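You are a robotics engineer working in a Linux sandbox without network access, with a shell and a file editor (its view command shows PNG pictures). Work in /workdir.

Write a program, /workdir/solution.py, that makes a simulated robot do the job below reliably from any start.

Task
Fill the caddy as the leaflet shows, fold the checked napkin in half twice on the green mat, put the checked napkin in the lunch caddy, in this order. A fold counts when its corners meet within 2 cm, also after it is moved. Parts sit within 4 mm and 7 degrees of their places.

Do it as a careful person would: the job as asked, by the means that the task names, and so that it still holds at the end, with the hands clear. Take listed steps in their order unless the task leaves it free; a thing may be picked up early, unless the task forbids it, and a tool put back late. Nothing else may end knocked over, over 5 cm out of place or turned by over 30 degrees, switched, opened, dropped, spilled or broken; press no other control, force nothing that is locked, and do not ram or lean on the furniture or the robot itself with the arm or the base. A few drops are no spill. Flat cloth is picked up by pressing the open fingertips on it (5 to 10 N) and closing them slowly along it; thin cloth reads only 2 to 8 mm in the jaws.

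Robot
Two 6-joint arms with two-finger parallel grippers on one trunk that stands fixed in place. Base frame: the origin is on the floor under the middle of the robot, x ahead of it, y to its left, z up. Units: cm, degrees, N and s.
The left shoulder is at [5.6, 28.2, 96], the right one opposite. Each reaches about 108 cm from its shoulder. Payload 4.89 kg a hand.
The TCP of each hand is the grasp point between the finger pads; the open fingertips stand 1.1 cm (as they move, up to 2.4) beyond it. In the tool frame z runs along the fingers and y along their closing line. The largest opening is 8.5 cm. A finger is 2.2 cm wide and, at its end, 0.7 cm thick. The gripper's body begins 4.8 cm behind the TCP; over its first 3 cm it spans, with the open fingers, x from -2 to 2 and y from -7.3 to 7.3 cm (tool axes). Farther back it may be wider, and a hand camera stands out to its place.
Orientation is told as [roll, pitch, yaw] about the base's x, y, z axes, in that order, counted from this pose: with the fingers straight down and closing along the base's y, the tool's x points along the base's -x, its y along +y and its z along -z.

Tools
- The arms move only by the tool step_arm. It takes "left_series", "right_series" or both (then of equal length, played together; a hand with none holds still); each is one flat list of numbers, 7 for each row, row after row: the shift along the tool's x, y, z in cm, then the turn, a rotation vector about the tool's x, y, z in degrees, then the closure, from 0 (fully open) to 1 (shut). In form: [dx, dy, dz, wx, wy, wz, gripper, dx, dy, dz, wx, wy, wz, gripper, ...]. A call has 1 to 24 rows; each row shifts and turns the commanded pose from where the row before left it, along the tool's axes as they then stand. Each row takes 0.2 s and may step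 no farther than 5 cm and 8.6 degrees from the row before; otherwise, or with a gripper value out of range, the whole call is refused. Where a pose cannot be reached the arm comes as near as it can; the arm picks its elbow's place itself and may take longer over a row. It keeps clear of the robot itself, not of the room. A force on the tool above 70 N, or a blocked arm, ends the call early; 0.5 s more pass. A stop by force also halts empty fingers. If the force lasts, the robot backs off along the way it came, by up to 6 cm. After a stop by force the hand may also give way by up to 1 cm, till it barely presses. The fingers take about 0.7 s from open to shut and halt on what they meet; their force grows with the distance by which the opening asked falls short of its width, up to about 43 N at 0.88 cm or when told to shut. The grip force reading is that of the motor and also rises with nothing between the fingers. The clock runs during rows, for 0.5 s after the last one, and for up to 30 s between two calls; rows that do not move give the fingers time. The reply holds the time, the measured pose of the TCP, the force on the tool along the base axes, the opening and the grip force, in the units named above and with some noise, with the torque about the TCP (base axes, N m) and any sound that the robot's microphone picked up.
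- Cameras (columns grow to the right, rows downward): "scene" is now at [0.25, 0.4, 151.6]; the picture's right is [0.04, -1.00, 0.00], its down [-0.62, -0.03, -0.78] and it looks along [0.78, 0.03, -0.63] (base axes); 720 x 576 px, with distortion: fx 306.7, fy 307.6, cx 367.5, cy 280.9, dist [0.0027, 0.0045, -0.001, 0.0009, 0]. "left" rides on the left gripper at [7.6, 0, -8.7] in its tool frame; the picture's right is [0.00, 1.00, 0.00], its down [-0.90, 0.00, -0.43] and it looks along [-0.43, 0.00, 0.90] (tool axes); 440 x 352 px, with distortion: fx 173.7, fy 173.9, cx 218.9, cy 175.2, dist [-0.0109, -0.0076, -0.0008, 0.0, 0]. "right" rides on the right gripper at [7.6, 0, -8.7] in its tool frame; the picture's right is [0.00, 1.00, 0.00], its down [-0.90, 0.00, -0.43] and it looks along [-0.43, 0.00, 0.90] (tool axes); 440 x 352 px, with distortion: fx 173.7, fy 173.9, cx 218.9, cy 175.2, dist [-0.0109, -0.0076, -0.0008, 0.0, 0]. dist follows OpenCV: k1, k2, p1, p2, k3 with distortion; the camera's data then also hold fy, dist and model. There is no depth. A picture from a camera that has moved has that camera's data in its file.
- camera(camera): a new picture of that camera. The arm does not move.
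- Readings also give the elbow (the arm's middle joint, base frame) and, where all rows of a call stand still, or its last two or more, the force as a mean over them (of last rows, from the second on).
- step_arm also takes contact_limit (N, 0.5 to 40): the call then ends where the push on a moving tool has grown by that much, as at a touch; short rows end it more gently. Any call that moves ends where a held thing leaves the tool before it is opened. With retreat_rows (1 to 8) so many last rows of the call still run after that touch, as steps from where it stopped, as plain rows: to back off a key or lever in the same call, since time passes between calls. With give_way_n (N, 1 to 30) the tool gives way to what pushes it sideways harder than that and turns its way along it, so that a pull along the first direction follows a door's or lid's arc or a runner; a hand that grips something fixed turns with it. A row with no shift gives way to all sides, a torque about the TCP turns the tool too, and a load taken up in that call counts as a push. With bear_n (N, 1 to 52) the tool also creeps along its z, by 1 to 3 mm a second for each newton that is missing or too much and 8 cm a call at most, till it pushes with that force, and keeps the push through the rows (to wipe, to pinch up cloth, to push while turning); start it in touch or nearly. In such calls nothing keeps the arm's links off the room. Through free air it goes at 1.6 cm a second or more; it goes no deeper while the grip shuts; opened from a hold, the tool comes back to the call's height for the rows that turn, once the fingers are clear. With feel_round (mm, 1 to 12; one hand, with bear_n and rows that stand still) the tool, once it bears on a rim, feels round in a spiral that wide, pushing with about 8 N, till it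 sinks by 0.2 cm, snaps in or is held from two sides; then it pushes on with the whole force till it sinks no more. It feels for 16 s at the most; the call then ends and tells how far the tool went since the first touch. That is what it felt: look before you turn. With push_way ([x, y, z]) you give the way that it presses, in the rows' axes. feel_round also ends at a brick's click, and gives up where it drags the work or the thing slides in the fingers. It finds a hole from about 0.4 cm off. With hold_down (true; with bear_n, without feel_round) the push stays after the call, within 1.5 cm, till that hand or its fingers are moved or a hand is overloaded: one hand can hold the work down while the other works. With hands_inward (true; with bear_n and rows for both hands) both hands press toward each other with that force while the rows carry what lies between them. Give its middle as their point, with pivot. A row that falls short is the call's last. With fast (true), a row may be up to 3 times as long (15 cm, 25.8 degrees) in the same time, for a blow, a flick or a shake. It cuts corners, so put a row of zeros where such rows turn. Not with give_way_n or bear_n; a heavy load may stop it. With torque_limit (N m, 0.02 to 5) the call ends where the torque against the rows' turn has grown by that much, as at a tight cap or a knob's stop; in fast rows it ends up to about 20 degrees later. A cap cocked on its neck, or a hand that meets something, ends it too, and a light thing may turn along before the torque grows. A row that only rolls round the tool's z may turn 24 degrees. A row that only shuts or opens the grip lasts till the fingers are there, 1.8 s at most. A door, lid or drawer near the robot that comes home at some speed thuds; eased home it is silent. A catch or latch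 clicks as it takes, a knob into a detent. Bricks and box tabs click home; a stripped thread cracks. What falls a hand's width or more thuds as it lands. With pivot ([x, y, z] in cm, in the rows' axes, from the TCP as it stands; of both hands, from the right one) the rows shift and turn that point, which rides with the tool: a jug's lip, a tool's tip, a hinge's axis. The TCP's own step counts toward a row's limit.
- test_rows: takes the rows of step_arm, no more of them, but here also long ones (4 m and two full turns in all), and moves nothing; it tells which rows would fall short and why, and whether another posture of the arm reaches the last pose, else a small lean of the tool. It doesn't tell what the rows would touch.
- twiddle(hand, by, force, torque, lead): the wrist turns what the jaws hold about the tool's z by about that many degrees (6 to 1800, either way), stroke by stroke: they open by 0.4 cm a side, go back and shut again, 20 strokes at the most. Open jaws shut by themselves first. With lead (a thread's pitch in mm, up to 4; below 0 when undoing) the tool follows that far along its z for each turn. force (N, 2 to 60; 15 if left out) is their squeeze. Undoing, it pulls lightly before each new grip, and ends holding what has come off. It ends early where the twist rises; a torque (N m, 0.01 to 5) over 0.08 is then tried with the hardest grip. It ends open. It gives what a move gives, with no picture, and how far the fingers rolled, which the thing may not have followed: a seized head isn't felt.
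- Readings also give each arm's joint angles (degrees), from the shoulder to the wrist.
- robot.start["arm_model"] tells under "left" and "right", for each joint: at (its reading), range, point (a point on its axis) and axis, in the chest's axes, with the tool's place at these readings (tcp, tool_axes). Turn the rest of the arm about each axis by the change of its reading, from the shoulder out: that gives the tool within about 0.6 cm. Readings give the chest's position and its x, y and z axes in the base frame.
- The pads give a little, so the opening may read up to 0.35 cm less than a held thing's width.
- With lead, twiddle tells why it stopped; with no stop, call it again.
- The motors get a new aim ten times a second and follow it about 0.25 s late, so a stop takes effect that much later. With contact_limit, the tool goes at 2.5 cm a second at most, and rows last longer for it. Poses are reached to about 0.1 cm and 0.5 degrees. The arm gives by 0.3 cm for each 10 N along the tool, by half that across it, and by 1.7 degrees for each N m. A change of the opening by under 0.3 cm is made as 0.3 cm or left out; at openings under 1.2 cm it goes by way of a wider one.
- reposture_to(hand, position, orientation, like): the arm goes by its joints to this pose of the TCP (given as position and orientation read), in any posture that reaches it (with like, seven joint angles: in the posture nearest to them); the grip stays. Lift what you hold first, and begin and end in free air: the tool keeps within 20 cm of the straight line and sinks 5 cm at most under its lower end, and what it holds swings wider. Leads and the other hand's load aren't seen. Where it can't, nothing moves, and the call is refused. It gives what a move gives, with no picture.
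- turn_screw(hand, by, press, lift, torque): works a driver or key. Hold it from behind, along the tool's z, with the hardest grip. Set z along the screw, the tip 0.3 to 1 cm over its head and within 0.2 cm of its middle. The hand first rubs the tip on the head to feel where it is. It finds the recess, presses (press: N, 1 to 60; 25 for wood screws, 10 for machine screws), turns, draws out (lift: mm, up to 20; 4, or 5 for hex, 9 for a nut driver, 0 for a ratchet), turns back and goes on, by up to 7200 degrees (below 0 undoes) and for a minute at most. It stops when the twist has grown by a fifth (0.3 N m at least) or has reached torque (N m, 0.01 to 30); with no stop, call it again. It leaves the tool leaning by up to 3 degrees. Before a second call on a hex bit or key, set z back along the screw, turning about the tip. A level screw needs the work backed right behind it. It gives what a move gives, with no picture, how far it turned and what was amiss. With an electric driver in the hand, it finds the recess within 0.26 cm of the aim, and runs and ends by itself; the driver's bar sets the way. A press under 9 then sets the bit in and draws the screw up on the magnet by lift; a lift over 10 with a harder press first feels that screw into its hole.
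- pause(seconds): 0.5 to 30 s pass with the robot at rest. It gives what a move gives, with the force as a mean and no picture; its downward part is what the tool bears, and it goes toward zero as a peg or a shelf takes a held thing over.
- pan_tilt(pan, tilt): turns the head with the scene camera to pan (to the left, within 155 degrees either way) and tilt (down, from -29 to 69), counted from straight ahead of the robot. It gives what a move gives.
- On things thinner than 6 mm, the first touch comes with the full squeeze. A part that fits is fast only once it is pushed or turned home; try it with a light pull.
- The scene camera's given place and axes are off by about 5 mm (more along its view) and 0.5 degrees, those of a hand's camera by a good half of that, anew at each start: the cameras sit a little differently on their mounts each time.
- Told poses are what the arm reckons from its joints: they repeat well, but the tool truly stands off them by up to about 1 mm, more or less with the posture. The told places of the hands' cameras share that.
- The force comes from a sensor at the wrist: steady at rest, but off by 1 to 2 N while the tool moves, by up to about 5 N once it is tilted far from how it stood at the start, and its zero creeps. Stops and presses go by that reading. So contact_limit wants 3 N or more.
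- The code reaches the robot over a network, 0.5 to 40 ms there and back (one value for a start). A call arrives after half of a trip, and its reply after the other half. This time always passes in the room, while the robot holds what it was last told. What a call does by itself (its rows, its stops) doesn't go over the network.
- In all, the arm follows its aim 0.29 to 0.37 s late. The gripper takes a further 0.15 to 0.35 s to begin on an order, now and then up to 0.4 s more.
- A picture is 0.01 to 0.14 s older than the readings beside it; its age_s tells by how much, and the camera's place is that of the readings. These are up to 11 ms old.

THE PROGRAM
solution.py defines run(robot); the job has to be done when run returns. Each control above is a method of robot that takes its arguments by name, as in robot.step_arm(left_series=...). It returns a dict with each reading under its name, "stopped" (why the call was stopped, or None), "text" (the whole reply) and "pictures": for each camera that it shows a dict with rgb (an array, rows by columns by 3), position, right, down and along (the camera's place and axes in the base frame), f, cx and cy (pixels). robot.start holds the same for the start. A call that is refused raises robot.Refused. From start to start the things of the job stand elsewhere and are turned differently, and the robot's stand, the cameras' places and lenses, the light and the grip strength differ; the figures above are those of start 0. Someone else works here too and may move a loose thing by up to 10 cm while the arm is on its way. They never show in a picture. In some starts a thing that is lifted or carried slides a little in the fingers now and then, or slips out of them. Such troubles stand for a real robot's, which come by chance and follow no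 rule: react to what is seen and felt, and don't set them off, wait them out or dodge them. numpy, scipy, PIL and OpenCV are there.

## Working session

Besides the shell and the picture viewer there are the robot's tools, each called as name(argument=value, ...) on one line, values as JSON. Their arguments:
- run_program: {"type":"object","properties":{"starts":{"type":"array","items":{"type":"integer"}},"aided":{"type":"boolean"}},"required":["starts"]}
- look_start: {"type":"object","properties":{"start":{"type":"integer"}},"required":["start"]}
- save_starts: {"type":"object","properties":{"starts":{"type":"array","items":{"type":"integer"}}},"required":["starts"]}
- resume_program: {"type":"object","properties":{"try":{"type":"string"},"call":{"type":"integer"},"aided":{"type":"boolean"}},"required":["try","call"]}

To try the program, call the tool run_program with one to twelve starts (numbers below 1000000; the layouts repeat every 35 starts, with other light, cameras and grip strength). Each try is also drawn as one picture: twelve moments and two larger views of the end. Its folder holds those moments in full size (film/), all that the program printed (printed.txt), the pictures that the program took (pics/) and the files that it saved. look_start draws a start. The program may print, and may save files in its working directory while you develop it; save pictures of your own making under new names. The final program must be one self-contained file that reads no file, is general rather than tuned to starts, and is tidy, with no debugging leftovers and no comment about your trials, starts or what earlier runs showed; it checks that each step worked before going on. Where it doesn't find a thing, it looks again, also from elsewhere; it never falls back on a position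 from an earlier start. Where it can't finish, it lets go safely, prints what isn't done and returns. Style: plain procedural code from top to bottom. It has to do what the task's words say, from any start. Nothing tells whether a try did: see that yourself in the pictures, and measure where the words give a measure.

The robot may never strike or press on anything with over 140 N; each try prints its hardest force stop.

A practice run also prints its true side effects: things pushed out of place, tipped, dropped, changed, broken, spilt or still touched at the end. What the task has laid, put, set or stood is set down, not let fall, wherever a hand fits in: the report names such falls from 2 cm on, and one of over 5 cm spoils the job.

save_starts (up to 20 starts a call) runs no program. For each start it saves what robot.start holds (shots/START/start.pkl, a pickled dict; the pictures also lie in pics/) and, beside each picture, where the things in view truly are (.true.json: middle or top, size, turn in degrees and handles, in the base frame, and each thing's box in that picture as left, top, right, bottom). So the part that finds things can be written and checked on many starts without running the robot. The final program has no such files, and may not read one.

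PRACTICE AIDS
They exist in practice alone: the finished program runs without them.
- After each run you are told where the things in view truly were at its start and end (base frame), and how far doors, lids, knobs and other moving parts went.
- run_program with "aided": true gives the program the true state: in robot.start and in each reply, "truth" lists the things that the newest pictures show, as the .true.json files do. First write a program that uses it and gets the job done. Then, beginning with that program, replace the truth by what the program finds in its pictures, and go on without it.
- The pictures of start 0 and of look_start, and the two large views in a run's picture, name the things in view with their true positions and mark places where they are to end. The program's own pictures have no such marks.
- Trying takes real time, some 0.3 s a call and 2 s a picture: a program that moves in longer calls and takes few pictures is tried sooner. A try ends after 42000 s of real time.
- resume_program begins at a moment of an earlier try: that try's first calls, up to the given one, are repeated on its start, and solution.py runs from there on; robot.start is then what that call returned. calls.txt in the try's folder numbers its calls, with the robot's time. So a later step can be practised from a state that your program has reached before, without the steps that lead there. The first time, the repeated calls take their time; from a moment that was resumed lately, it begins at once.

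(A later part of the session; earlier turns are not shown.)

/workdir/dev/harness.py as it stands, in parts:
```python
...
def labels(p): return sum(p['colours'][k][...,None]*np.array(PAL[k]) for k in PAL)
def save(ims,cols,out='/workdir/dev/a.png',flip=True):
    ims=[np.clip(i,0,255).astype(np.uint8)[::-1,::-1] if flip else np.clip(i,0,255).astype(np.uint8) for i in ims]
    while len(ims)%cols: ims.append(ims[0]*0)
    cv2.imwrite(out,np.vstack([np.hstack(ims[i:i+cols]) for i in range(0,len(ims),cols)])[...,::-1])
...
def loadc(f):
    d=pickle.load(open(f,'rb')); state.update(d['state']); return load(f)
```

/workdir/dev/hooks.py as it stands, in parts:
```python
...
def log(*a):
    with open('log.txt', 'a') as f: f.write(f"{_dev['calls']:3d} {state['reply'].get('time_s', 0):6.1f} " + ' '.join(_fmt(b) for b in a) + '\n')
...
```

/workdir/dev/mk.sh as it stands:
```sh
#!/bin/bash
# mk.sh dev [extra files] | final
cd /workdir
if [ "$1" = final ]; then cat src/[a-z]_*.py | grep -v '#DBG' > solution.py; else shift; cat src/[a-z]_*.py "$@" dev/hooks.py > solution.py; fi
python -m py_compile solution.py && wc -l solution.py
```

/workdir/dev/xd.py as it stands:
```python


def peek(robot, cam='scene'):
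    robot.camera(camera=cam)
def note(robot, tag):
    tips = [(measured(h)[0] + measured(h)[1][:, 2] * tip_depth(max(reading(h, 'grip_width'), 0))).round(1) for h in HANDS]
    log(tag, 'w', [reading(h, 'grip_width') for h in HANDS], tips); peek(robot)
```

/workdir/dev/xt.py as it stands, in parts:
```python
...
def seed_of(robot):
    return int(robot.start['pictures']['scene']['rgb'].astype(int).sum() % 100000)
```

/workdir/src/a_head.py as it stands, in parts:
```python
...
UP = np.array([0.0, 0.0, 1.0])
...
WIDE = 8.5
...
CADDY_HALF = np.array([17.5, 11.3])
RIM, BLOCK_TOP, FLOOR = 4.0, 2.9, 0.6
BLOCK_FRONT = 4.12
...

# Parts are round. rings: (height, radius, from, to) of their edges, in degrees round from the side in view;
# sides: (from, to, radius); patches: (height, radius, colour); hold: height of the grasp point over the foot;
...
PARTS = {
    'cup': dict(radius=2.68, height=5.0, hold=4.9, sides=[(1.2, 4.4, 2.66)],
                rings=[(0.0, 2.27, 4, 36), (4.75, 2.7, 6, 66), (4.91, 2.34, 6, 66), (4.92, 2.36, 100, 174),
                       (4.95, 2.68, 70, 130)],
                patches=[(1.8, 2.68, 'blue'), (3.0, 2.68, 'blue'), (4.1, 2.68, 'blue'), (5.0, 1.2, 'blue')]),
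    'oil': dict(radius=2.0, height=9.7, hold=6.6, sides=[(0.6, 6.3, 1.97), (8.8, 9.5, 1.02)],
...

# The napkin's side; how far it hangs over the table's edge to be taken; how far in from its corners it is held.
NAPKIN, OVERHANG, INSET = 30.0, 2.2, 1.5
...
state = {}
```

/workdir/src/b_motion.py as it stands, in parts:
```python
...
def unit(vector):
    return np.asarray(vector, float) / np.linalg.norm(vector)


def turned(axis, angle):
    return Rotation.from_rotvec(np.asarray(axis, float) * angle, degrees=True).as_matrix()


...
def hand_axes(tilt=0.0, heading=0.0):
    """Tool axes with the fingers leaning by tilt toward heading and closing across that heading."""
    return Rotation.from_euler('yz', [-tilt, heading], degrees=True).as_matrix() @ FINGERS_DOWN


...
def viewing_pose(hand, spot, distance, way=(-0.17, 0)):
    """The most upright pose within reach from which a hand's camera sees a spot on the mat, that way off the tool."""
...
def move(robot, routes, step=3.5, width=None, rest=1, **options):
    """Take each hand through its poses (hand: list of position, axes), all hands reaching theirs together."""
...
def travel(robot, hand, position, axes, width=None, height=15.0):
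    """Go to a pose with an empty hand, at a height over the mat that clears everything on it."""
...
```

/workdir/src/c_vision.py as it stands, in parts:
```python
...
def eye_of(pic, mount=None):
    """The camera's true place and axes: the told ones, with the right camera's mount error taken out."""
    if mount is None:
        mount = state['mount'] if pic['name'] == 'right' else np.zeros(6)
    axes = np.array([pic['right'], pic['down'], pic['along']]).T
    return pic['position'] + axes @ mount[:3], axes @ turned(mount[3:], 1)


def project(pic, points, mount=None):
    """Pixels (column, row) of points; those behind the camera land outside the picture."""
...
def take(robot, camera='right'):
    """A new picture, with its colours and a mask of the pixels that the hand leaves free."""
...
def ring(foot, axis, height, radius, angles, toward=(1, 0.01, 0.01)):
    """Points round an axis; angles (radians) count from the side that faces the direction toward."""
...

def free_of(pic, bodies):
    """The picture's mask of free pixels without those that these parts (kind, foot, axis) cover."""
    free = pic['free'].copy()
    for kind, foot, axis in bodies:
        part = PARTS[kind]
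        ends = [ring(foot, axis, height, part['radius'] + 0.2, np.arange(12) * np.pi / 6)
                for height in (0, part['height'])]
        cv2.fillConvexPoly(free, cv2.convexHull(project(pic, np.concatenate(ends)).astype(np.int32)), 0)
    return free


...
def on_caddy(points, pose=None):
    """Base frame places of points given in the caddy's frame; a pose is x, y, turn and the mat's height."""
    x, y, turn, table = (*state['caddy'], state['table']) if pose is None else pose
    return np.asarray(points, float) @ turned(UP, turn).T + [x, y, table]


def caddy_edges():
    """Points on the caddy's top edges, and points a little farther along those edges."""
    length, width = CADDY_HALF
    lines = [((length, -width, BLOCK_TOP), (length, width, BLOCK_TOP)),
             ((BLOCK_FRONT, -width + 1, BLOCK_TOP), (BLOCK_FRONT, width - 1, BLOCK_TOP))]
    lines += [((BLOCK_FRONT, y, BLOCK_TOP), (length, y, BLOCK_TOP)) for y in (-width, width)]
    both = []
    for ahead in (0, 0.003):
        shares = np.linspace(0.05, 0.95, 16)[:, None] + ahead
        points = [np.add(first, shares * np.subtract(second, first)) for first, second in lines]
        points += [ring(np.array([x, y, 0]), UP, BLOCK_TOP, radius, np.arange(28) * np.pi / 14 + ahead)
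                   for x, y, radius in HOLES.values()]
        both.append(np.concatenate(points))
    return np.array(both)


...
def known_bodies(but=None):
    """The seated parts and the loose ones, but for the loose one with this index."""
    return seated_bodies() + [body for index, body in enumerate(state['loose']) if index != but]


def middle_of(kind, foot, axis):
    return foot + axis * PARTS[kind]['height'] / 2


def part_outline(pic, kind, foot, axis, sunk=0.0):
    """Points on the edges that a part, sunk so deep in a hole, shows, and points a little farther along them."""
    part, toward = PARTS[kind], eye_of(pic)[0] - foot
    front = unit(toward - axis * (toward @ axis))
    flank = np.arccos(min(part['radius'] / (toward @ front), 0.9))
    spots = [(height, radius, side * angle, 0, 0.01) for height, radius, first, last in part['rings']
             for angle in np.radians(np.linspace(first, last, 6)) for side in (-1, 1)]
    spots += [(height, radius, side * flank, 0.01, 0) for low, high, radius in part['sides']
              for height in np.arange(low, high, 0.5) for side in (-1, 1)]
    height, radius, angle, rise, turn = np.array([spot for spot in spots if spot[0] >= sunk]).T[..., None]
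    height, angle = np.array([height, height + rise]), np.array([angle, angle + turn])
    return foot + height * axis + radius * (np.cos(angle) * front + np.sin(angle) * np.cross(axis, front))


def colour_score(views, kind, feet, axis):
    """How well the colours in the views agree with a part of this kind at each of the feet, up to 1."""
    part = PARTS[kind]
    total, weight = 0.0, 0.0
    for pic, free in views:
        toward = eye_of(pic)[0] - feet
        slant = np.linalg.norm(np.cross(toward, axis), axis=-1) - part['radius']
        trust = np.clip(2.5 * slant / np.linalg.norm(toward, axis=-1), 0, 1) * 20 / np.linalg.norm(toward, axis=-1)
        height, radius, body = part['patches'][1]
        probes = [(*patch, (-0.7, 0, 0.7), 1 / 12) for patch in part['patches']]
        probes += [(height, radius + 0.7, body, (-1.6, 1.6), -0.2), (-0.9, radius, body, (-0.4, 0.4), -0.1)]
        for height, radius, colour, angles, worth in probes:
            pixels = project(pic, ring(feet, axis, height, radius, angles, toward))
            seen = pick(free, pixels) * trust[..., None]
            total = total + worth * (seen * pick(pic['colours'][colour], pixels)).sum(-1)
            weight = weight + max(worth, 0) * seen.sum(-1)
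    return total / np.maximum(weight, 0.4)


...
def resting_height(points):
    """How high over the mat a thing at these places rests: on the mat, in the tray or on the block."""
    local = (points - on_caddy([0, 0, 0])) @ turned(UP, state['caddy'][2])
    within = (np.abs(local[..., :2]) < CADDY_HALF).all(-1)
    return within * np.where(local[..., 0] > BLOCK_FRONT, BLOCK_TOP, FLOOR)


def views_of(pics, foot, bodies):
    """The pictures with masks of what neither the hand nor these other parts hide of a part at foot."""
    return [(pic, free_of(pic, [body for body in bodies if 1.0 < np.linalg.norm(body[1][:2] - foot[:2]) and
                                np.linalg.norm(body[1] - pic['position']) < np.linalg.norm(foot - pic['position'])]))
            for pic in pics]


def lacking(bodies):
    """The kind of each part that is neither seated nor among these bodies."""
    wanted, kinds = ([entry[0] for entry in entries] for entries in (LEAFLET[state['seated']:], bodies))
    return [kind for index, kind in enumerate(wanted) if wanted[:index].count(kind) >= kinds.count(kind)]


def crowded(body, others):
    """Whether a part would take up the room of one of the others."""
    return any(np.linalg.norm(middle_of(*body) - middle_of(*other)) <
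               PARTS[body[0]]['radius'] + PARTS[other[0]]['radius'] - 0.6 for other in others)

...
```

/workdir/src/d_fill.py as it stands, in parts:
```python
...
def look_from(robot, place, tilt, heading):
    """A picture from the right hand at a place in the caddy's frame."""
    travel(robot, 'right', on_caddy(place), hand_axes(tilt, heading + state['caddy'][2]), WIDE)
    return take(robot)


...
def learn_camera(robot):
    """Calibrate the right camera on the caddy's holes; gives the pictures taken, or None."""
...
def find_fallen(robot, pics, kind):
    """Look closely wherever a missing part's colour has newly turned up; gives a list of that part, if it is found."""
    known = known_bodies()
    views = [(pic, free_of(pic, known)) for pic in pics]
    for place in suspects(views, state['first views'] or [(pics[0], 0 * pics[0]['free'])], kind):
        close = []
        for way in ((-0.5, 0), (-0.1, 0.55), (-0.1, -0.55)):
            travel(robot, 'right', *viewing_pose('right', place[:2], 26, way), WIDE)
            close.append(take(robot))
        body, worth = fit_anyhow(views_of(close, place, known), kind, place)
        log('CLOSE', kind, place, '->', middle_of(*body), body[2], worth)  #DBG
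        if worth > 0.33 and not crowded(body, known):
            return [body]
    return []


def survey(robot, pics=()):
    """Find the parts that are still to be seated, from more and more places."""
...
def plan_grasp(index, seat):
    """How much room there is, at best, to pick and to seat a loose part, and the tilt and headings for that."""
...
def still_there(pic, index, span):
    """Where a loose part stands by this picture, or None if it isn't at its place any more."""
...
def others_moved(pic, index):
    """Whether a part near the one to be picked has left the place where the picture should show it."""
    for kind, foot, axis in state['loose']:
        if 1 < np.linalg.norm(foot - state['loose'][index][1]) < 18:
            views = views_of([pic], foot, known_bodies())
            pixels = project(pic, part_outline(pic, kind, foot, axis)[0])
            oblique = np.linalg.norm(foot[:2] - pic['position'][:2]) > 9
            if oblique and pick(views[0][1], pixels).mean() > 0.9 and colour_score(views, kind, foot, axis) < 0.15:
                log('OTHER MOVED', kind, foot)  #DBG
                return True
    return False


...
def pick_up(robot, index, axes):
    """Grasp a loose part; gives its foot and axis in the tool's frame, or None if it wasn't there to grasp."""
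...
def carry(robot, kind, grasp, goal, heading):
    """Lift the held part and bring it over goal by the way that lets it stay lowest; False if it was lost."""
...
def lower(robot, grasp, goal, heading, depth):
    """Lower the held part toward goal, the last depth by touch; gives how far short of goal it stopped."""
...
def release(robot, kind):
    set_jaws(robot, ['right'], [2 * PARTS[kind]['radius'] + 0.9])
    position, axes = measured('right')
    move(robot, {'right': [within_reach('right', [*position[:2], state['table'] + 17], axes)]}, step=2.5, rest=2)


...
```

run_program(starts=[401,402,403,405], aided=true)

```text
start 401: the program ran to its end; ended at 230 s after 119 calls; force stops 0; side effects: none; picture: runs/029_start401/film.png
truly, at the start (base frame, cm): salt shaker middle [70.7, 6.2, 77.3], turned -82.0 degrees; pepper shaker middle [87.1, 3.3, 77.3], turned -82.0 degrees; dill shaker middle [79.9, 10.9, 77.3], turned -80.0 degrees; match safe middle [70.5, -39.0, 77.8], turned -79.0 degrees; oil bottle middle [82.1, -32.3, 78.8], turned -64.0 degrees; enamel cup middle [72.0, 12.9, 76.5], turned -90.0 degrees; enamel cup middle [80.1, 3.9, 76.5], turned -97.0 degrees; enamel cup middle [70.4, -32.2, 76.5], turned -97.0 degrees; enamel cup middle [81.5, -39.6, 76.5], turned -102.0 degrees; checked napkin middle [92.0, 28.9, 74.0], its own corners [[77.0, 43.8, 74.2], [77.0, 14.0, 74.0], [107.0, 13.9, 74.0], [107.0, 44.0, 74.0]], 100% lying open; green mat top [102.5, -1.5, 74.0], turned -90.0 degrees; lunch caddy top [74.2, -13.0, 74.6], turned -90.0 degrees; lunch caddy middle [80.5, -13.0, 76.0], turned -90.0 degrees
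truly, at the end (base frame, cm): salt shaker middle [69.0, 5.8, 77.4], turned -76.0 degrees; pepper shaker middle [73.8, 0.8, 75.6], turned -98.0 degrees; dill shaker middle [79.9, 10.9, 77.3], turned -80.0 degrees; match safe middle [70.5, -39.0, 77.8], turned -79.0 degrees; oil bottle middle [84.0, -33.3, 78.8], turned -70.0 degrees; enamel cup middle [72.0, 12.9, 76.5], turned -90.0 degrees; enamel cup middle [80.1, 4.1, 76.5], turned -98.0 degrees; enamel cup middle [70.4, -32.2, 76.5], turned -97.0 degrees; enamel cup middle [81.5, -39.6, 76.5], turned -102.0 degrees; checked napkin middle [92.0, 28.9, 74.0], its own corners [[77.0, 43.8, 74.2], [77.0, 14.0, 74.0], [107.0, 13.9, 74.0], [107.0, 44.0, 74.0]], 100% lying open; green mat top [102.5, -1.5, 74.0], turned -90.0 degrees; lunch caddy top [74.2, -13.0, 74.6], turned -90.0 degrees
truly, parts that move: pasty box lid flap turns from 90 (shut) to 0 (open) degrees: 0 at the start, 0 to 0 on the way, 0 at the end
Not done: lacking ['pepper'] fallen [].

start 402: the program ran to its end; ended at 290 s after 144 calls; force stops 0; side effects: none; picture: runs/029_start402/film.png
truly, at the start (base frame, cm): salt shaker middle [68.6, 5.3, 77.3], turned -114.0 degrees; pepper shaker middle [86.5, 5.6, 77.3], turned -57.0 degrees; dill shaker middle [79.2, 10.6, 77.3], turned -84.0 degrees; match safe middle [68.6, -38.0, 77.8], turned -109.0 degrees; oil bottle middle [81.3, -28.5, 78.8], turned -98.0 degrees; enamel cup middle [71.2, 13.7, 76.5], turned -104.0 degrees; enamel cup middle [78.6, 3.7, 76.5], turned -78.0 degrees; enamel cup middle [73.2, -30.9, 76.5], turned -76.0 degrees; enamel cup middle [82.8, -39.0, 76.5], turned -77.0 degrees; checked napkin middle [97.3, 26.6, 74.0],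 its own corners [[81.3, 40.4, 74.2], [83.4, 10.6, 74.0], [113.4, 12.8, 74.0], [111.2, 42.7, 74.0]], 100% lying open; green mat top [102.5, -1.5, 74.0], turned -90.0 degrees; lunch caddy top [74.2, -13.0, 74.6], turned -90.0 degrees; lunch caddy middle [80.5, -13.0, 76.0], turned -90.0 degrees
truly, at the end (base frame, cm): salt shaker middle [68.6, 5.3, 77.3], turned -114.0 degrees; pepper shaker middle [86.5, 5.6, 77.3], turned -57.0 degrees; dill shaker middle [79.6, -13.0, 77.9], turned 152.0 degrees; oil bottle middle [70.6, -13.1, 79.4], turned 131.0 degrees; enamel cup middle [71.2, 13.7, 76.5], turned -104.0 degrees; enamel cup middle [78.6, 3.5, 76.5], turned -77.0 degrees; enamel cup middle [73.2, -30.9, 76.5], turned -76.0 degrees; enamel cup middle [84.5, -41.5, 76.5], turned -77.0 degrees; checked napkin middle [97.3, 26.6, 74.0], its own corners [[81.3, 40.4, 74.2], [83.4, 10.6, 74.0], [113.4, 12.8, 74.0], [111.2, 42.7, 74.0]], 100% lying open; green mat top [102.5, -1.5, 74.0], turned -90.0 degrees; lunch caddy top [74.2, -13.0, 74.6], turned -90.0 degrees; lunch caddy middle [80.5, -13.0, 76.0], turned -90.0 degrees; wing nut middle [94.0, 47.0, 76.9], turned -10.0 degrees; crank handle middle [99.0, 46.9, 77.5], turned 180.0 degrees
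Not done: lacking ['dill'] fallen [].

start 403: the program ran to its end; ended at 918 s after 449 calls; force stops 0; side effects: none; picture: runs/029_start403/film.png
truly, at the start (base frame, cm): salt shaker middle [71.9, 12.3, 77.3], turned -94.0 degrees; pepper shaker middle [89.0, 14.5, 77.3], turned -106.0 degrees; dill shaker middle [77.3, 21.7, 77.3], turned -84.0 degrees; match safe middle [72.6, -30.0, 77.8], turned -91.0 degrees; oil bottle middle [78.8, -20.1, 78.8], turned -65.0 degrees; enamel cup middle [68.0, 21.3, 76.5], turned -88.0 degrees; enamel cup middle [79.2, 13.8, 76.5], turned -84.0 degrees; enamel cup middle [71.0, -19.5, 76.5], turned -84.0 degrees; enamel cup middle [80.6, -29.0, 76.5], turned -68.0 degrees; checked napkin middle [92.0, 38.9, 74.0], its own corners [[77.0, 53.8, 74.2], [77.0, 24.0, 74.0], [107.0, 23.9, 74.0], [107.0, 54.0, 74.0]], 100% lying open; green mat top [102.5, 8.5, 74.0], turned -90.0 degrees; lunch caddy top [74.2, -3.0, 74.6], turned -90.0 degrees; lunch caddy middle [80.5, -3.0, 76.0], turned -90.0 degrees; wing nut middle [94.0, 57.0, 76.9], turned -10.0 degrees; crank handle middle [99.0, 56.9, 77.5], turned 180.0 degrees
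truly, at the end (base frame, cm): salt shaker middle [73.7, 27.7, 77.4], turned -44.0 degrees; pepper shaker middle [68.4, 18.1, 75.6], turned -141.0 degrees; dill shaker middle [75.6, 1.8, 77.9], turned -74.0 degrees; oil bottle middle [78.9, -20.1, 78.8], turned -65.0 degrees; enamel cup middle [79.4, -2.9, 77.1], turned -70.0 degrees; enamel cup middle [70.3, -3.0, 77.1], turned -156.0 degrees; checked napkin middle [92.0, 38.9, 74.0], its own corners [[77.0, 53.8, 74.2], [77.0, 24.0, 74.0], [107.0, 23.9, 74.0], [107.0, 54.0, 74.0]], 100% lying open; green mat top [102.5, 8.5, 74.0], turned -90.0 degrees; lunch caddy top [74.2, -3.0, 74.6], turned -90.0 degrees; lunch caddy middle [80.5, -3.0, 76.0], turned -90.0 degrees; wing nut middle [94.0, 57.0, 76.9], turned -10.0 degrees; crank handle middle [99.0, 56.9, 77.5], turned 180.0 degrees; nylon washer middle [94.0, 62.0, 76.9], turned 180.0 degrees; spool rung middle [104.0, 57.0, 77.7], turned 180.0 degrees
truly, parts that move: pasty box lid flap turns from 90 (shut) to 0 (open) degrees: 0 at the start, 0 to 0 on the way, 0 at the end
Not done: lacking ['salt', 'dill'] fallen ['salt', 'pepper', 'matches'].

start 405: the program ran to its end; ended at 211 s after 108 calls; force stops 0; side effects: none; picture: runs/029_start405/film.png
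truly, at the start (base frame, cm): salt shaker middle [69.0, 5.2, 77.3], turned -91.0 degrees; pepper shaker middle [85.0, 4.0, 77.3], turned -82.0 degrees; dill shaker middle [77.3, 10.5, 77.3], turned -68.0 degrees; match safe middle [72.0, -39.0, 77.8], turned -98.0 degrees; oil bottle middle [81.1, -31.1, 78.8], turned -72.0 degrees; enamel cup middle [67.6, 12.9, 76.5], turned -112.0 degrees; enamel cup middle [77.2, 3.6, 76.5], turned -85.0 degrees; enamel cup middle [69.5, -32.6, 76.5], turned -88.0 degrees; enamel cup middle [81.2, -39.6, 76.5], turned -81.0 degrees; checked napkin middle [97.7, 26.5, 74.0], its own corners [[81.9, 40.6, 74.2], [83.5, 10.8, 74.0], [113.5, 12.4, 74.0], [111.9, 42.3, 74.0]], 100% lying open; green mat top [102.5, -1.5, 74.0], turned -90.0 degrees; lunch caddy top [74.2, -13.0, 74.6], turned -90.0 degrees; lunch caddy middle [80.5, -13.0, 76.0], turned -90.0 degrees
truly, at the end (base frame, cm): salt shaker middle [69.0, 5.2, 77.3], turned -91.0 degrees; pepper shaker middle [81.8, -0.2, 75.6], turned -89.0 degrees; dill shaker middle [77.3, 10.5, 77.3], turned -68.0 degrees; match safe middle [72.0, -39.0, 77.8], turned -98.0 degrees; oil bottle middle [77.8, -8.1, 79.4], turned -100.0 degrees; enamel cup middle [67.6, 12.9, 76.5], turned -112.0 degrees; enamel cup middle [77.2, 3.6, 76.5], turned -85.0 degrees; enamel cup middle [69.5, -32.6, 76.5], turned -88.0 degrees; enamel cup middle [76.7, -19.3, 77.1], turned -112.0 degrees; checked napkin middle [97.7, 26.5, 74.0], its own corners [[81.9, 40.6, 74.2], [83.5, 10.8, 74.0], [113.5, 12.4, 74.0], [111.9, 42.3, 74.0]], 100% lying open; green mat top [102.5, -1.5, 74.0], turned -90.0 degrees; lunch caddy top [74.2, -13.0, 74.6], turned -90.0 degrees; lunch caddy middle [80.5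, -13.0, 76.0], turned -90.0 degrees; wing nut middle [94.0, 47.0, 76.9], turned -10.0 degrees; crank handle middle [99.0, 46.9, 77.5], turned 180.0 degrees; nylon washer middle [94.0, 52.0, 76.9], turned 180.0 degrees
truly, parts that move: pasty box lid flap turns from 90 (shut) to 0 (open) degrees: 0 at the start, 0 to 0 on the way, 0 at the end
Not done: lacking ['pepper'] fallen [].
```

```bash
cd /workdir && cat > dev/rl.sh <<'E'
#!/bin/bash
for d in "$@"; do echo "== $d"; sed -n '/DATA/,$p' $d/log.txt | grep -E 'suspect|CLOSE|LIFT|ROLL|rest |STOP|STRAYED|HEARD|at it|set down' | cut -c1-170; done
E
chmod +x dev/rl.sh; dev/rl.sh runs/029_start401 runs/029_start402 runs/029_start405; dev/rl.sh runs/029_start403 | head -60
```

```text
== runs/029_start401
 54   94.0   suspect pepper [74.73  1.41 75.61] 0.48
 54   94.0   suspect pepper [70.33  0.21 75.61] 0.16
 61  105.3 CLOSE pepper [74.73  1.41 75.61] -> [74.9   0.71 75.52] [ 0.99 -0.14 -0.03] 0.22
 68  118.4 CLOSE pepper [70.33  0.21 75.61] -> [72.94  1.14 75.9 ] [-0.98  0.05 -0.18] 0.18
 75  133.0   suspect pepper [75.53  1.41 75.61] 0.50
 75  133.0   suspect pepper [108.33 -48.19  75.61] 0.28
 75  133.0   suspect pepper [57.53 36.61 75.61] 0.24
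 81  142.1 CLOSE pepper [75.53  1.41 75.61] -> [74.96  0.7  75.5 ] [ 0.99 -0.14 -0.01] 0.19
 88  157.5 CLOSE pepper [108.33 -48.19  75.61] -> [109.88 -51.37  75.29] [ 1.   -0.04  0.08] 0.10
 94  173.5 CLOSE pepper [57.53 36.61 75.61] -> [58.96 34.01 77.4 ] [0. 0. 1.] 0.05
 99  188.8   suspect pepper [75.53  1.41 75.61] 0.50
 99  188.8   suspect pepper [108.33 -48.19  75.61] 0.26
 99  188.8   suspect pepper [57.53 36.61 75.61] 0.24
106  198.3 CLOSE pepper [75.53  1.41 75.61] -> [74.94  0.72 75.52] [ 0.99 -0.14 -0.02] 0.20
113  214.1 CLOSE pepper [108.33 -48.19  75.61] -> [109.43 -51.63  77.4 ] [0. 0. 1.] 0.11
119  229.9 CLOSE pepper [57.53 36.61 75.61] -> [58.68 33.96 77.4 ] [0. 0. 1.] 0.05
== runs/029_start402
 54   94.2   suspect oil [ 80.4  -15.81  76.61] 0.78
 54   94.2   suspect oil [ 82.8  -19.81  76.61] 0.69
 54   94.2   suspect oil [ 79.6  -23.01  76.61] 0.20
 60  104.7 CLOSE oil [ 80.4  -15.81  76.61] -> [ 80.5  -19.34  77.72] [ 0.   -0.96  0.28] 0.78
 60  104.7   suspect dill [75.6   9.39 75.57] 0.75
 66  117.1 CLOSE dill [75.6   9.39 75.57] -> [74.44  8.08 75.54] [-0.55 -0.83 -0.01] 0.56
 66  117.1 LIFT oil [ 80.5  -19.62  77.81] heading 90.00 z [ 0.    0.17 -0.98] y [-1.  0.  0.] 4.90
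 68  133.8 at it w (8.53 4.93) ([ 57.9  50.  102.9] [ 80.5 -19.2  75.7])
 71  135.1 rest oil upright True lean -63.51 (2.56 [ 70.61 -13.02  79.72] -40.00)
 75  149.7 set down w (8.53 3.81) ([ 57.9  50.  102.9] [ 69.  -11.8  78.6])
 84  161.8   suspect dill [75.57  9.39 75.57] 0.75
 90  172.1 CLOSE dill [75.57  9.39 75.57] -> [74.43  8.09 75.53] [-0.55 -0.83 -0.  ] 0.54
 90  172.1 LIFT dill [73.21  7.1  77.18] heading 57.98 z [ 0.23 -0.15 -0.96] y [-0.82  0.51 -0.28] 4.02
 92  185.2 at it w (8.53 4.00) ([ 57.9  50.  102.9] [73.8  6.7 75. ])
 95  186.4 rest dill upright False lean -90.66 (1.66 [ 77.07 -18.4   77.86] 110.00)
 99  201.3 set down w (8.53 3.16) ([ 57.9  50.  102.9] [ 77.1 -18.4  75.5])
108  214.6   suspect dill [ 77.17 -16.6   76.17] 0.61
115  226.0 CLOSE dill [ 77.17 -16.6   76.17] -> [ 76.91 -16.98  76.17] [ 0.35 -0.94 -0.  ] 0.39
115  226.0 LIFT dill [ 77.26 -17.93  77.42] heading 110.00 z [-0.17  0.47 -0.87] y [-0.94 -0.34  0.  ] 4.92
118  242.5 at it w (8.53 4.93) ([ 57.9  50.1 102.9] [ 76.9 -17.   75.6])
121  244.4 rest dill upright True lean -60.22 (1.86 [ 79.57 -14.26  79.02] -90.00)
125  260.6 set down w (8.53 3.07) ([ 57.9  50.1 102.9] [ 79.6 -12.3  77.9])
== runs/029_start405
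 54  101.6   suspect pepper [80.65 -0.26 75.57] 0.57
 60  112.0 CLOSE pepper [80.65 -0.26 75.57] -> [81.96 -0.23 75.48] [1.   0.03 0.06] 0.20
 66  125.4   suspect pepper [80.65  0.14 75.57] 0.48
 66  125.4   suspect pepper [75.85  0.14 75.57] 0.17
 66  125.4   suspect pepper [108.25 -47.86  75.57] 0.14
 72  133.9 CLOSE pepper [80.65  0.14 75.57] -> [81.46  0.19 75.83] [ 0.96 -0.11  0.24] 0.24
 78  146.1 CLOSE pepper [75.85  0.14 75.57] -> [79.12 -0.3  78.4 ] [ 0.99  0.01 -0.16] 0.13
 85  162.0 CLOSE pepper [108.25 -47.86  75.57] -> [111.03 -48.47  77.36] [0. 0. 1.] 0.08
 89  173.6   suspect pepper [80.65  0.14 75.57] 0.48
 89  173.6   suspect pepper [108.25 -48.26  75.57] 0.20
 89  173.6   suspect pepper [75.85  0.14 75.57] 0.17
 95  181.2 CLOSE pepper [80.65  0.14 75.57] -> [81.46  0.22 75.78] [ 0.96 -0.13  0.25] 0.22
101  196.1 CLOSE pepper [108.25 -48.26  75.57] -> [107.25 -48.46  77.36] [0. 0. 1.] 0.08
108  210.5 CLOSE pepper [75.85  0.14 75.57] -> [79.   -0.35 78.63] [ 0.99  0.01 -0.13] 0.14
== runs/029_start403
 72  137.9   suspect salt [76.54 10.64 75.44] 0.67
 72  137.9   suspect salt [87.34 13.84 75.44] 0.65
 72  137.9   suspect salt [80.94  9.44 75.44] 0.31
 78  148.7 CLOSE salt [76.54 10.64 75.44] -> [77.73 10.41 75.44] [ 0.99 -0.14  0.06] 0.42
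 78  148.7   suspect pepper [84.14 12.24 75.44] 0.66
 78  148.7   suspect pepper [ 68.14 -25.36  75.44] 0.22
 78  148.7   suspect pepper [ 72.54 -36.56  75.44] 0.13
 84  161.0 CLOSE pepper [84.14 12.24 75.44] -> [84.97 12.26 75.31] [0.91 0.42 0.03] 0.35
 84  161.0   suspect matches [ 69.34 -26.96  75.44] 0.81
 84  161.0   suspect matches [ 66.14 -30.16  75.44] 0.48
 90  174.9 CLOSE matches [ 69.34 -26.96  75.44] -> [ 68.95 -27.7   75.43] [-0.71 -0.7   0.02] 0.79
 96  192.5 rest cup upright True lean 32.20 (2.68 [70.34 -2.96 79.39] 20.00)
100  205.9 set down w (8.51 5.37) ([ 58.   50.  102.9] [71.3 -2.6 77.7])
109  217.3   suspect salt [76.95 11.44 75.44] 0.67
109  217.3   suspect salt [87.35 13.84 75.44] 0.65
109  217.3   suspect salt [81.35 10.24 75.44] 0.33
115  228.4 CLOSE salt [76.95 11.44 75.44] -> [77.73 10.52 75.44] [ 0.99 -0.14  0.05] 0.48
115  228.4   suspect pepper [84.15 11.84 75.44] 0.63
115  228.4   suspect pepper [ 68.15 -25.36  75.44] 0.23
115  228.4   suspect pepper [ 72.55 -36.56  75.44] 0.13
121  240.9 CLOSE pepper [84.15 11.84 75.44] -> [82.13 10.79 75.35] [-0.89 -0.46 -0.01] 0.37
121  240.9   suspect matches [ 68.55 -27.76  75.44] 0.81
121  240.9   suspect matches [ 72.15 -24.96  75.44] 0.33
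121  240.9   suspect matches [70.95  9.04 75.44] 0.18
127  255.4 CLOSE matches [ 68.55 -27.76  75.44] -> [ 68.95 -27.69  75.43] [-0.71 -0.7   0.02] 0.88
132  272.6 rest dill upright True lean 20.10 (2.68 [76.42  1.06 80.05] 20.00)
135  284.6 set down w (8.51 3.12) ([ 58.   50.  102.9] [77.2  1.4 77.9])
144  295.8   suspect salt [76.94 11.45 75.44] 0.67
144  295.8   suspect salt [87.34 13.85 75.44] 0.65
144  295.8   suspect salt [81.34 10.25 75.44] 0.38
150  306.1 CLOSE salt [76.94 11.45 75.44] -> [77.73 10.51 75.45] [ 0.99 -0.14  0.05] 0.47
150  306.1   suspect pepper [84.14 11.85 75.44] 0.63
150  306.1   suspect pepper [ 68.14 -25.35  75.44] 0.22
150  306.1   suspect pepper [ 72.54 -36.55  75.44] 0.14
156  317.9 CLOSE pepper [84.14 11.85 75.44] -> [82.15 10.77 75.33] [-0.88 -0.47 -0.02] 0.38
156  317.9   suspect matches [ 69.34 -26.95  75.44] 0.81
156  317.9   suspect matches [ 66.14 -30.15  75.44] 0.48
156  317.9   suspect matches [70.94  9.05 75.44] 0.17
162  332.0 CLOSE matches [ 69.34 -26.95  75.44] -> [ 68.94 -27.72  75.44] [-0.71 -0.7   0.02] 0.81
178  364.5 rest cup upright True lean 20.00 (2.62 [79.37 -2.94 79.39] 20.00)
182  377.7 set down w (8.51 5.32) ([ 58.   50.  102.9] [80.1 -2.7 77.9])
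191  388.9   suspect cup [80.94 -3.33 77.16] 0.72
191  388.9   suspect cup [82.14  1.07 77.16] 0.22
191  388.9   suspect cup [77.34 -6.13 77.16] 0.19
197  399.6 CLOSE cup [80.94 -3.33 77.16] -> [79.34 -2.82 76.98] [0. 0. 1.] 0.42
197  399.6   suspect salt [78.14 11.07 75.44] 0.70
197  399.6   suspect salt [87.34 13.87 75.44] 0.66
197  399.6   suspect salt [77.34  2.67 76.04] 0.34
203  411.9 CLOSE salt [78.14 11.07 75.44] -> [77.71 10.53 75.44] [ 0.99 -0.13  0.05] 0.45
203  411.9   suspect pepper [84.14 11.87 75.44] 0.64
203  411.9   suspect pepper [ 68.14 -25.33  75.44] 0.20
209  424.2 CLOSE pepper [84.14 11.87 75.44] -> [82.11 10.76 75.37] [-0.88 -0.47 -0.01] 0.35
209  424.2   suspect matches [ 68.94 -26.93  75.44] 0.80
209  424.2   suspect matches [ 66.14 -30.53  75.44] 0.38
209  424.2   suspect matches [76.14 -0.93 76.04] 0.21
215  438.6 CLOSE matches [ 68.94 -26.93  75.44] -> [ 68.93 -27.7   75.44] [-0.71 -0.7   0.03] 0.83
231  471.5 rest cup upright True lean 20.40 (2.62 [79.33 -2.93 79.92] 20.00)
232  477.0 STRAYED right [-0.01  0.01 -0.51] ()
234  482.2 set down w (8.51 5.39) ([ 58.   50.  102.9] [80.  -2.7 78. ])
```

```bash
cd /workdir && cat > dev/t26.py <<'E'
exec(open('/workdir/dev/harness.py').read())
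import re,os
def closes(run):
    out=[]
    fs=sorted(glob.glob(f'{run}/c*.pkl'))
    for l in open(f'{run}/log.txt'):
        w=l.split()
        if w[2]=='CLOSE':
            n=int(w[0]); v=np.array(re.findall(r'-?\d+\.\d*',l[12:]),float)
            out.append((run,n,w[3],v[:3],v[3:6],v[6:9],v[9],[f for f in fs if int(f[-7:-4])<=n][-3:]))
    return out
if __name__=='__main__':
    ims=[]
    for a in sys.argv[1:]:
        run,n=a.split(':')
        c=[c for c in closes('runs/'+run) if c[1]==int(n)][0]
        row=[]
        for f in c[7]:
            p=loadc(f); x,y=project(p,c[3]).astype(int)
            body=(c[2],c[4]-c[5]*PARTS[c[2]]['height']/2,c[5])
            for k,im in enumerate((p['rgb'],labels(p))):
                im=im*np.where(views_of([p],c[3],known_bodies())[0][1],1,0.6)[...,None]
                im=np.pad(im,((60,60),(60,60),(0,0)))[y+5:y+115,x+5:x+115]; im=cv2.resize(im.astype(np.float32),None,fx=2,fy=2,interpolation=cv2.INTER_CUBIC)
                if k==0:
                    for q in project(p,part_outline(p,*body)[0]): cv2.circle(im,tuple(((q-[x-55,y-55])*2+.5).astype(int).tolist()),1,(255,0,255),-1)
                ims.append(im)
    save(ims,6)
E
sed -n '/DATA/,$p' runs/029_start402/log.txt | grep -E 'suspect|CLOSE|cand' | tail -12 | cut -c1-130
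python dev/t26.py 029_start401:61 029_start405:60 029_start403:84 029_start403:78 029_start402:115
```

```text
108  214.6   suspect dill [ 77.17 -16.6   76.17] 0.61
115  226.0 CLOSE dill [ 77.17 -16.6   76.17] -> [ 76.91 -16.98  76.17] [ 0.35 -0.94 -0.  ] 0.39
134  273.4   cand cup [71.31 13.74 74.01] 0.80 TAKEN
134  273.4   cand oil [ 70.78 -13.08  74.61] 0.66 TAKEN
134  273.4   cand cup [ 73.32 -30.88  74.01] 0.65 TAKEN
134  273.4   cand cup [ 84.57 -41.44  74.01] 0.65 TAKEN
134  273.4   cand cup [78.69  3.53 74.01] 0.65 TAKEN
134  273.4   cand matches [ 68.72 -37.9   74.01] 0.63 TAKEN
134  273.4   cand salt [68.8   5.31 74.01] 0.55 TAKEN
134  273.4   cand pepper [86.55  5.6  74.01] 0.50 TAKEN
134  273.4   cand matches [104.   -29.16  74.01] 0.24 
134  273.4   cand cup [ 74.89 -30.3   74.01] 0.23 
```

View /workdir/dev/a.png

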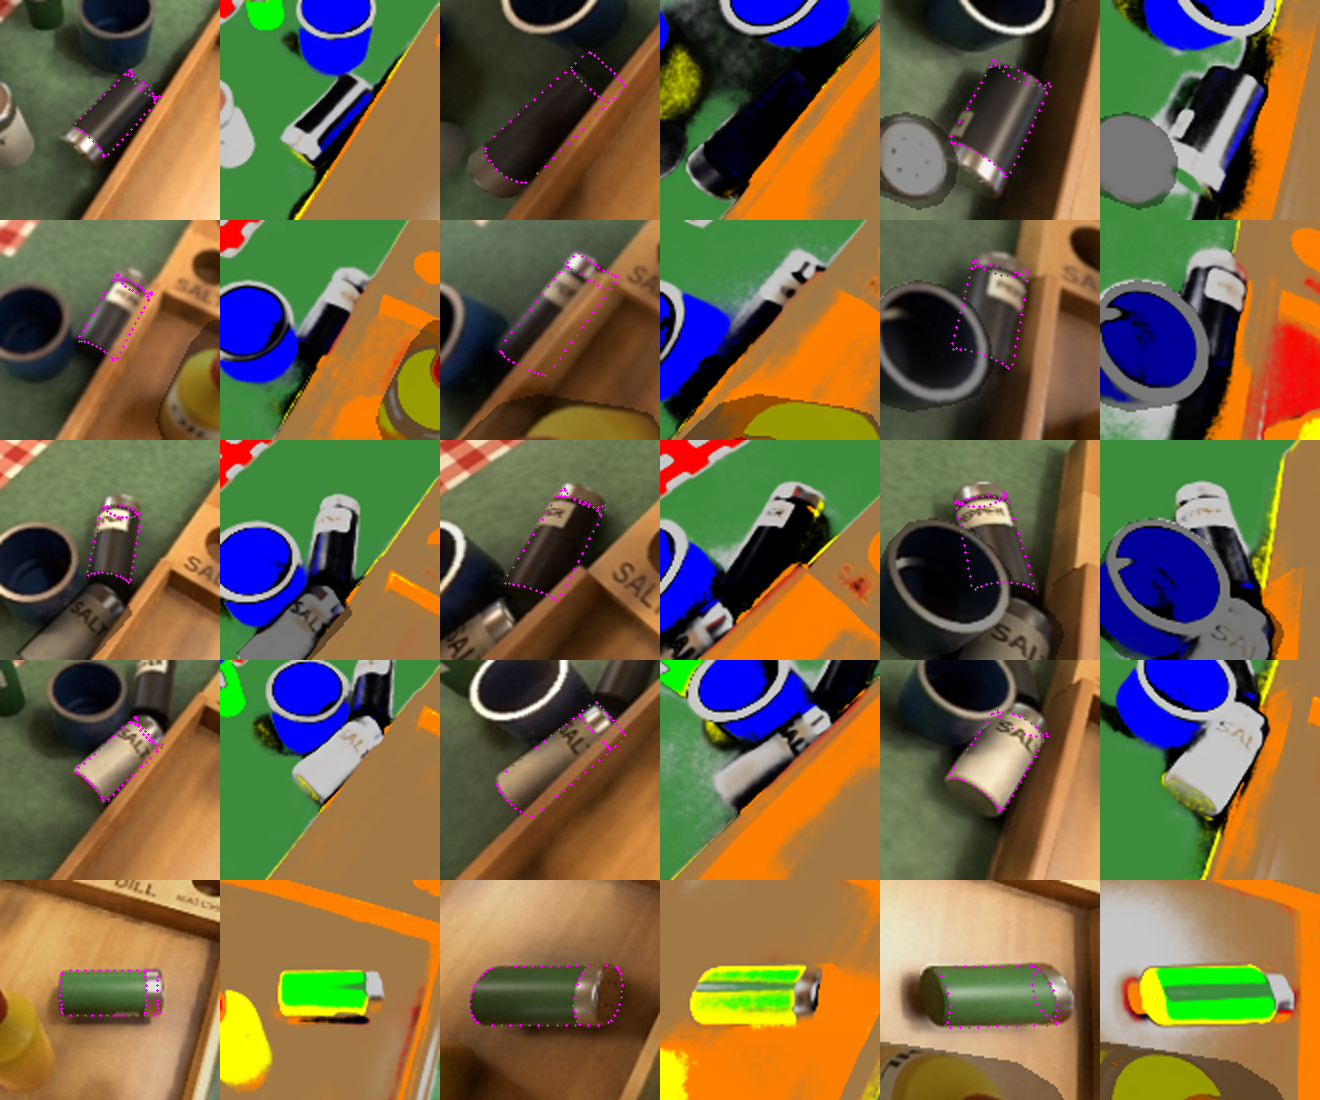

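```bash
cd /workdir && python - <<'E'
s=open('src/a_head.py').read()
a=s.index('# Parts are round'); b=s.index("# The napkin's side")
s=s[:a]+'''# Parts are round. hold: height of the grasp point over the foot; seam: height at which a cap or lid begins;
# sides: (from, to, radius); patches: (height, radius, colour); rings: (height, radius, from, to, whence) of edges,
# in degrees round from the side in view, that show to a camera between two heights along the part.
ALWAYS, ABOVE, BESIDE, BELOW = (-np.inf, np.inf), (8, np.inf), (-np.inf, 8), (-np.inf, -1)
SHAKER = dict(radius=1.56, height=6.7, hold=5.6, seam=5.4, sides=[(0.5, 5.2, 1.52), (5.7, 6.3, 1.52)],
              rings=[(0.03, 1.48, 6, 66, ALWAYS), (5.46, 1.56, 6, 66, ALWAYS), (6.58, 1.46, 100, 174, ABOVE),
                     (6.58, 1.46, 6, 66, BESIDE), (0.03, 1.48, 100, 174, BELOW)])
PARTS = {
    'cup': dict(radius=2.68, height=5.0, hold=4.9, sides=[(1.2, 4.4, 2.66)],
                rings=[(0.0, 2.27, 4, 36, ALWAYS), (4.75, 2.7, 6, 66, ALWAYS), (4.91, 2.34, 6, 66, ABOVE),
                       (4.92, 2.36, 100, 174, ABOVE), (4.95, 2.68, 70, 130, ABOVE),
                       (0.9, 2.66, 6, 66, BESIDE), (0.0, 2.27, 100, 174, BELOW)],
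                patches=[(1.8, 2.68, 'blue'), (3.0, 2.68, 'blue'), (4.1, 2.68, 'blue'), (5.0, 1.2, 'blue')]),
    'oil': dict(radius=2.0, height=9.7, hold=6.6, sides=[(0.6, 6.3, 1.97), (8.8, 9.5, 1.02)],
                rings=[(0.08, 1.93, 6, 66, ALWAYS), (8.51, 0.98, 10, 60, ALWAYS), (9.68, 0.96, 105, 170, ABOVE),
                       (9.68, 0.96, 10, 60, BESIDE), (0.08, 1.93, 100, 174, BELOW)],
                patches=[(1.2, 2.0, 'yellow'), (2.6, 2.0, 'yellow'), (7.1, 1.7, 'yellow'), (9.7, 0.3, 'red')]),
    'matches': dict(radius=1.6, height=7.6, hold=6.6, seam=6.0, sides=[(0.5, 5.8, 1.52), (6.3, 7.3, 1.63)],
                    rings=[(0.02, 1.5, 6, 66, ALWAYS), (7.48, 1.57, 100, 174, ABOVE),
                           (7.48, 1.57, 6, 66, BESIDE), (0.02, 1.5, 100, 174, BELOW)],
                    patches=[(1.0, 1.56, 'orange'), (2.0, 1.56, 'orange'), (3.1, 1.56, 'orange'),
                             (6.7, 1.65, 'orange')]),
    **{kind: dict(SHAKER, patches=[(0.9, 1.56, colour), (1.8, 1.56, colour), (2.7, 1.56, colour), (6.6, 0.7, 'grey')])
       for kind, colour in (('salt', 'grey'), ('pepper', 'black'), ('dill', 'green'))}}

'''+s[b:]
open('src/a_head.py','w').write(s)

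s=open('src/c_vision.py').read()
a=s.index('def part_outline'); b=s.index('def colour_score')
s=s[:a]+'''def part_outline(pic, kind, foot, axis, sunk=0.0):
    """Points on the edges of a part, sunk so deep in a hole, and a little farther along; hidden ones out of sight."""
    part, toward = PARTS[kind], eye_of(pic)[0] - foot
    front = unit(toward - axis * (toward @ axis))
    flank = np.arccos(min(part['radius'] / (toward @ front), 0.9))
    spots = [(height, radius, side * angle, 0, 0.01, *whence) for height, radius, first, last, whence in part['rings']
             for angle in np.radians(np.linspace(first, last, 6)) for side in (-1, 1)]
    spots += [(height, radius, side * flank, 0.01, 0, *ALWAYS) for low, high, radius in part['sides']
              for height in np.arange(low, high, 0.5) for side in (-1, 1)]
    height, radius, angle, rise, turn, low, high = np.array([spot for spot in spots if spot[0] >= sunk]).T[..., None]
    height, angle = np.array([height, height + rise]), np.array([angle, angle + turn])
    points = foot + height * axis + radius * (np.cos(angle) * front + np.sin(angle) * np.cross(axis, front))
    return np.where((low < toward @ axis) & (toward @ axis <= high), points, foot + 1000 * np.array(pic['right']))


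'''+s[b:]
a=s.index('def views_of'); b=s.index('def lacking')
s=s[:a]+'''def views_of(pics, foot, bodies):
    """The pictures with masks of what the hand, the caddy's walls and these other parts leave in view of a part."""
    (length, width), views = CADDY_HALF, []
    for pic in pics:
        free = free_of(pic, [body for body in bodies if 1.0 < np.linalg.norm(body[1][:2] - foot[:2]) and
                             np.linalg.norm(body[1] - pic['position']) < np.linalg.norm(foot - pic['position'])])
        eye, place = in_caddy(pic['position']), in_caddy(foot)
        for across, wall in ((0, [(-length, 0.8 - length), (-width, width)]),
                             (1, [(-length, BLOCK_FRONT), (-width, 0.8 - width)]),
                             (1, [(-length, BLOCK_FRONT), (width - 0.8, width)])):
            if (eye[across] > np.mean(wall[across])) != (place[across] > np.mean(wall[across])):
                cover(free, project(pic, on_caddy(list(itertools.product(*wall, (0, RIM + 0.15))))))
        views.append((pic, free))
    return views


'''+s[b:]
s=s.replace("        cv2.fillConvexPoly(free, cv2.convexHull(project(pic, np.concatenate(ends)).astype(np.int32)), 0)\n","        cover(free, project(pic, np.concatenate(ends)))\n")
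s=s.replace("def free_of(pic",'''def cover(mask, pixels):
    cv2.fillConvexPoly(mask, cv2.convexHull(pixels.astype(np.int32)), 0)


def free_of(pic''')
s=s.replace("def caddy_edges():",'''def in_caddy(points):
    return (points - on_caddy([0, 0, 0])) @ turned(UP, state['caddy'][2])


def caddy_edges():''')
s=s.replace("    local = (points - on_caddy([0, 0, 0])) @ turned(UP, state['caddy'][2])\n","    local = in_caddy(points)\n")
s=s.replace("views_of(close, place, known)","views_of(close, place, known)")
open('src/c_vision.py','w').write(s)
s=open('src/d_fill.py').read()
s=s.replace('''            pixels = project(pic, part_outline(pic, kind, foot, axis)[0])
''','''            pixels = project(pic, np.vstack([ring(foot, axis, height, PARTS[kind]['radius'], np.arange(6))
                                             for height in np.linspace(0, PARTS[kind]['height'], 5)]))
''')
open('src/d_fill.py','w').write(s)
E
cat > dev/xt3.py <<'E'


def do_job(robot):
    move(robot, {'left': [([58, 50, 104], hand_axes())]})
    pics = learn_camera(robot)
    survey(robot, pics)
    rng = np.random.default_rng(seed_of(robot))
    places = []
    spots = [(-13, -7), (-12, 6), (-6, 0), (0, -7), (1, 7)]
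    kinds = list(rng.permutation(['pepper', 'dill', 'salt', 'matches', rng.choice(['cup', 'oil'])]))
    for kind, xy in zip(kinds[::-1], spots[::-1]):
        spot = on_caddy([*xy, FLOOR])
        plan = max([plan_grasp(i, spot) for i, b in enumerate(state['loose']) if b[0] == kind], key=lambda o: o[0])[1]
        grasp = plan and pick_up(robot, plan[0], hand_axes(*plan[1:3]))
        if grasp and carry(robot, kind, grasp, spot, plan[3]):
            lower(robot, grasp, spot, plan[3], 1.0)
            release(robot, kind)
            state['loose'].append((kind, spot, UP))
            places.append((kind, spot))
    log('DATA')
    for view in [((-6, 0, 28), 5, 0), ((-8, -20, 22), 18, 10), ((-8, 18, 22), 22, 25), ((-16, 24, 20), 15, -10), ((-16, 0, 20), 15, 0), ((-16, -26, 20), 15, 10)]:
        look_from(robot, *view)
    for kind, place in places:
        for way in ((-0.5, 0), (-0.1, 0.55), (-0.1, -0.55)):
            travel(robot, 'right', *viewing_pose('right', place[:2], 26, way), WIDE)
            take(robot)
        log('CLOSE', kind, place + UP * 1.6, '->', middle_of(kind, place, UP), UP, 0.0)
        travel(robot, 'right', [*place[:2], state['table'] + PARTS[kind]['hold'] + 10.5], hand_axes(20, 10), 2 * PARTS[kind]['radius'] + 1.8)
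        index = [i for i, b in enumerate(state['loose']) if b[1] is place][0]
        still_there(take(robot), index, 0.8)
    return None
E
dev/mk.sh dev dev/xd.py dev/xt.py dev/xt3.py
```

```text
1608 solution.py
```

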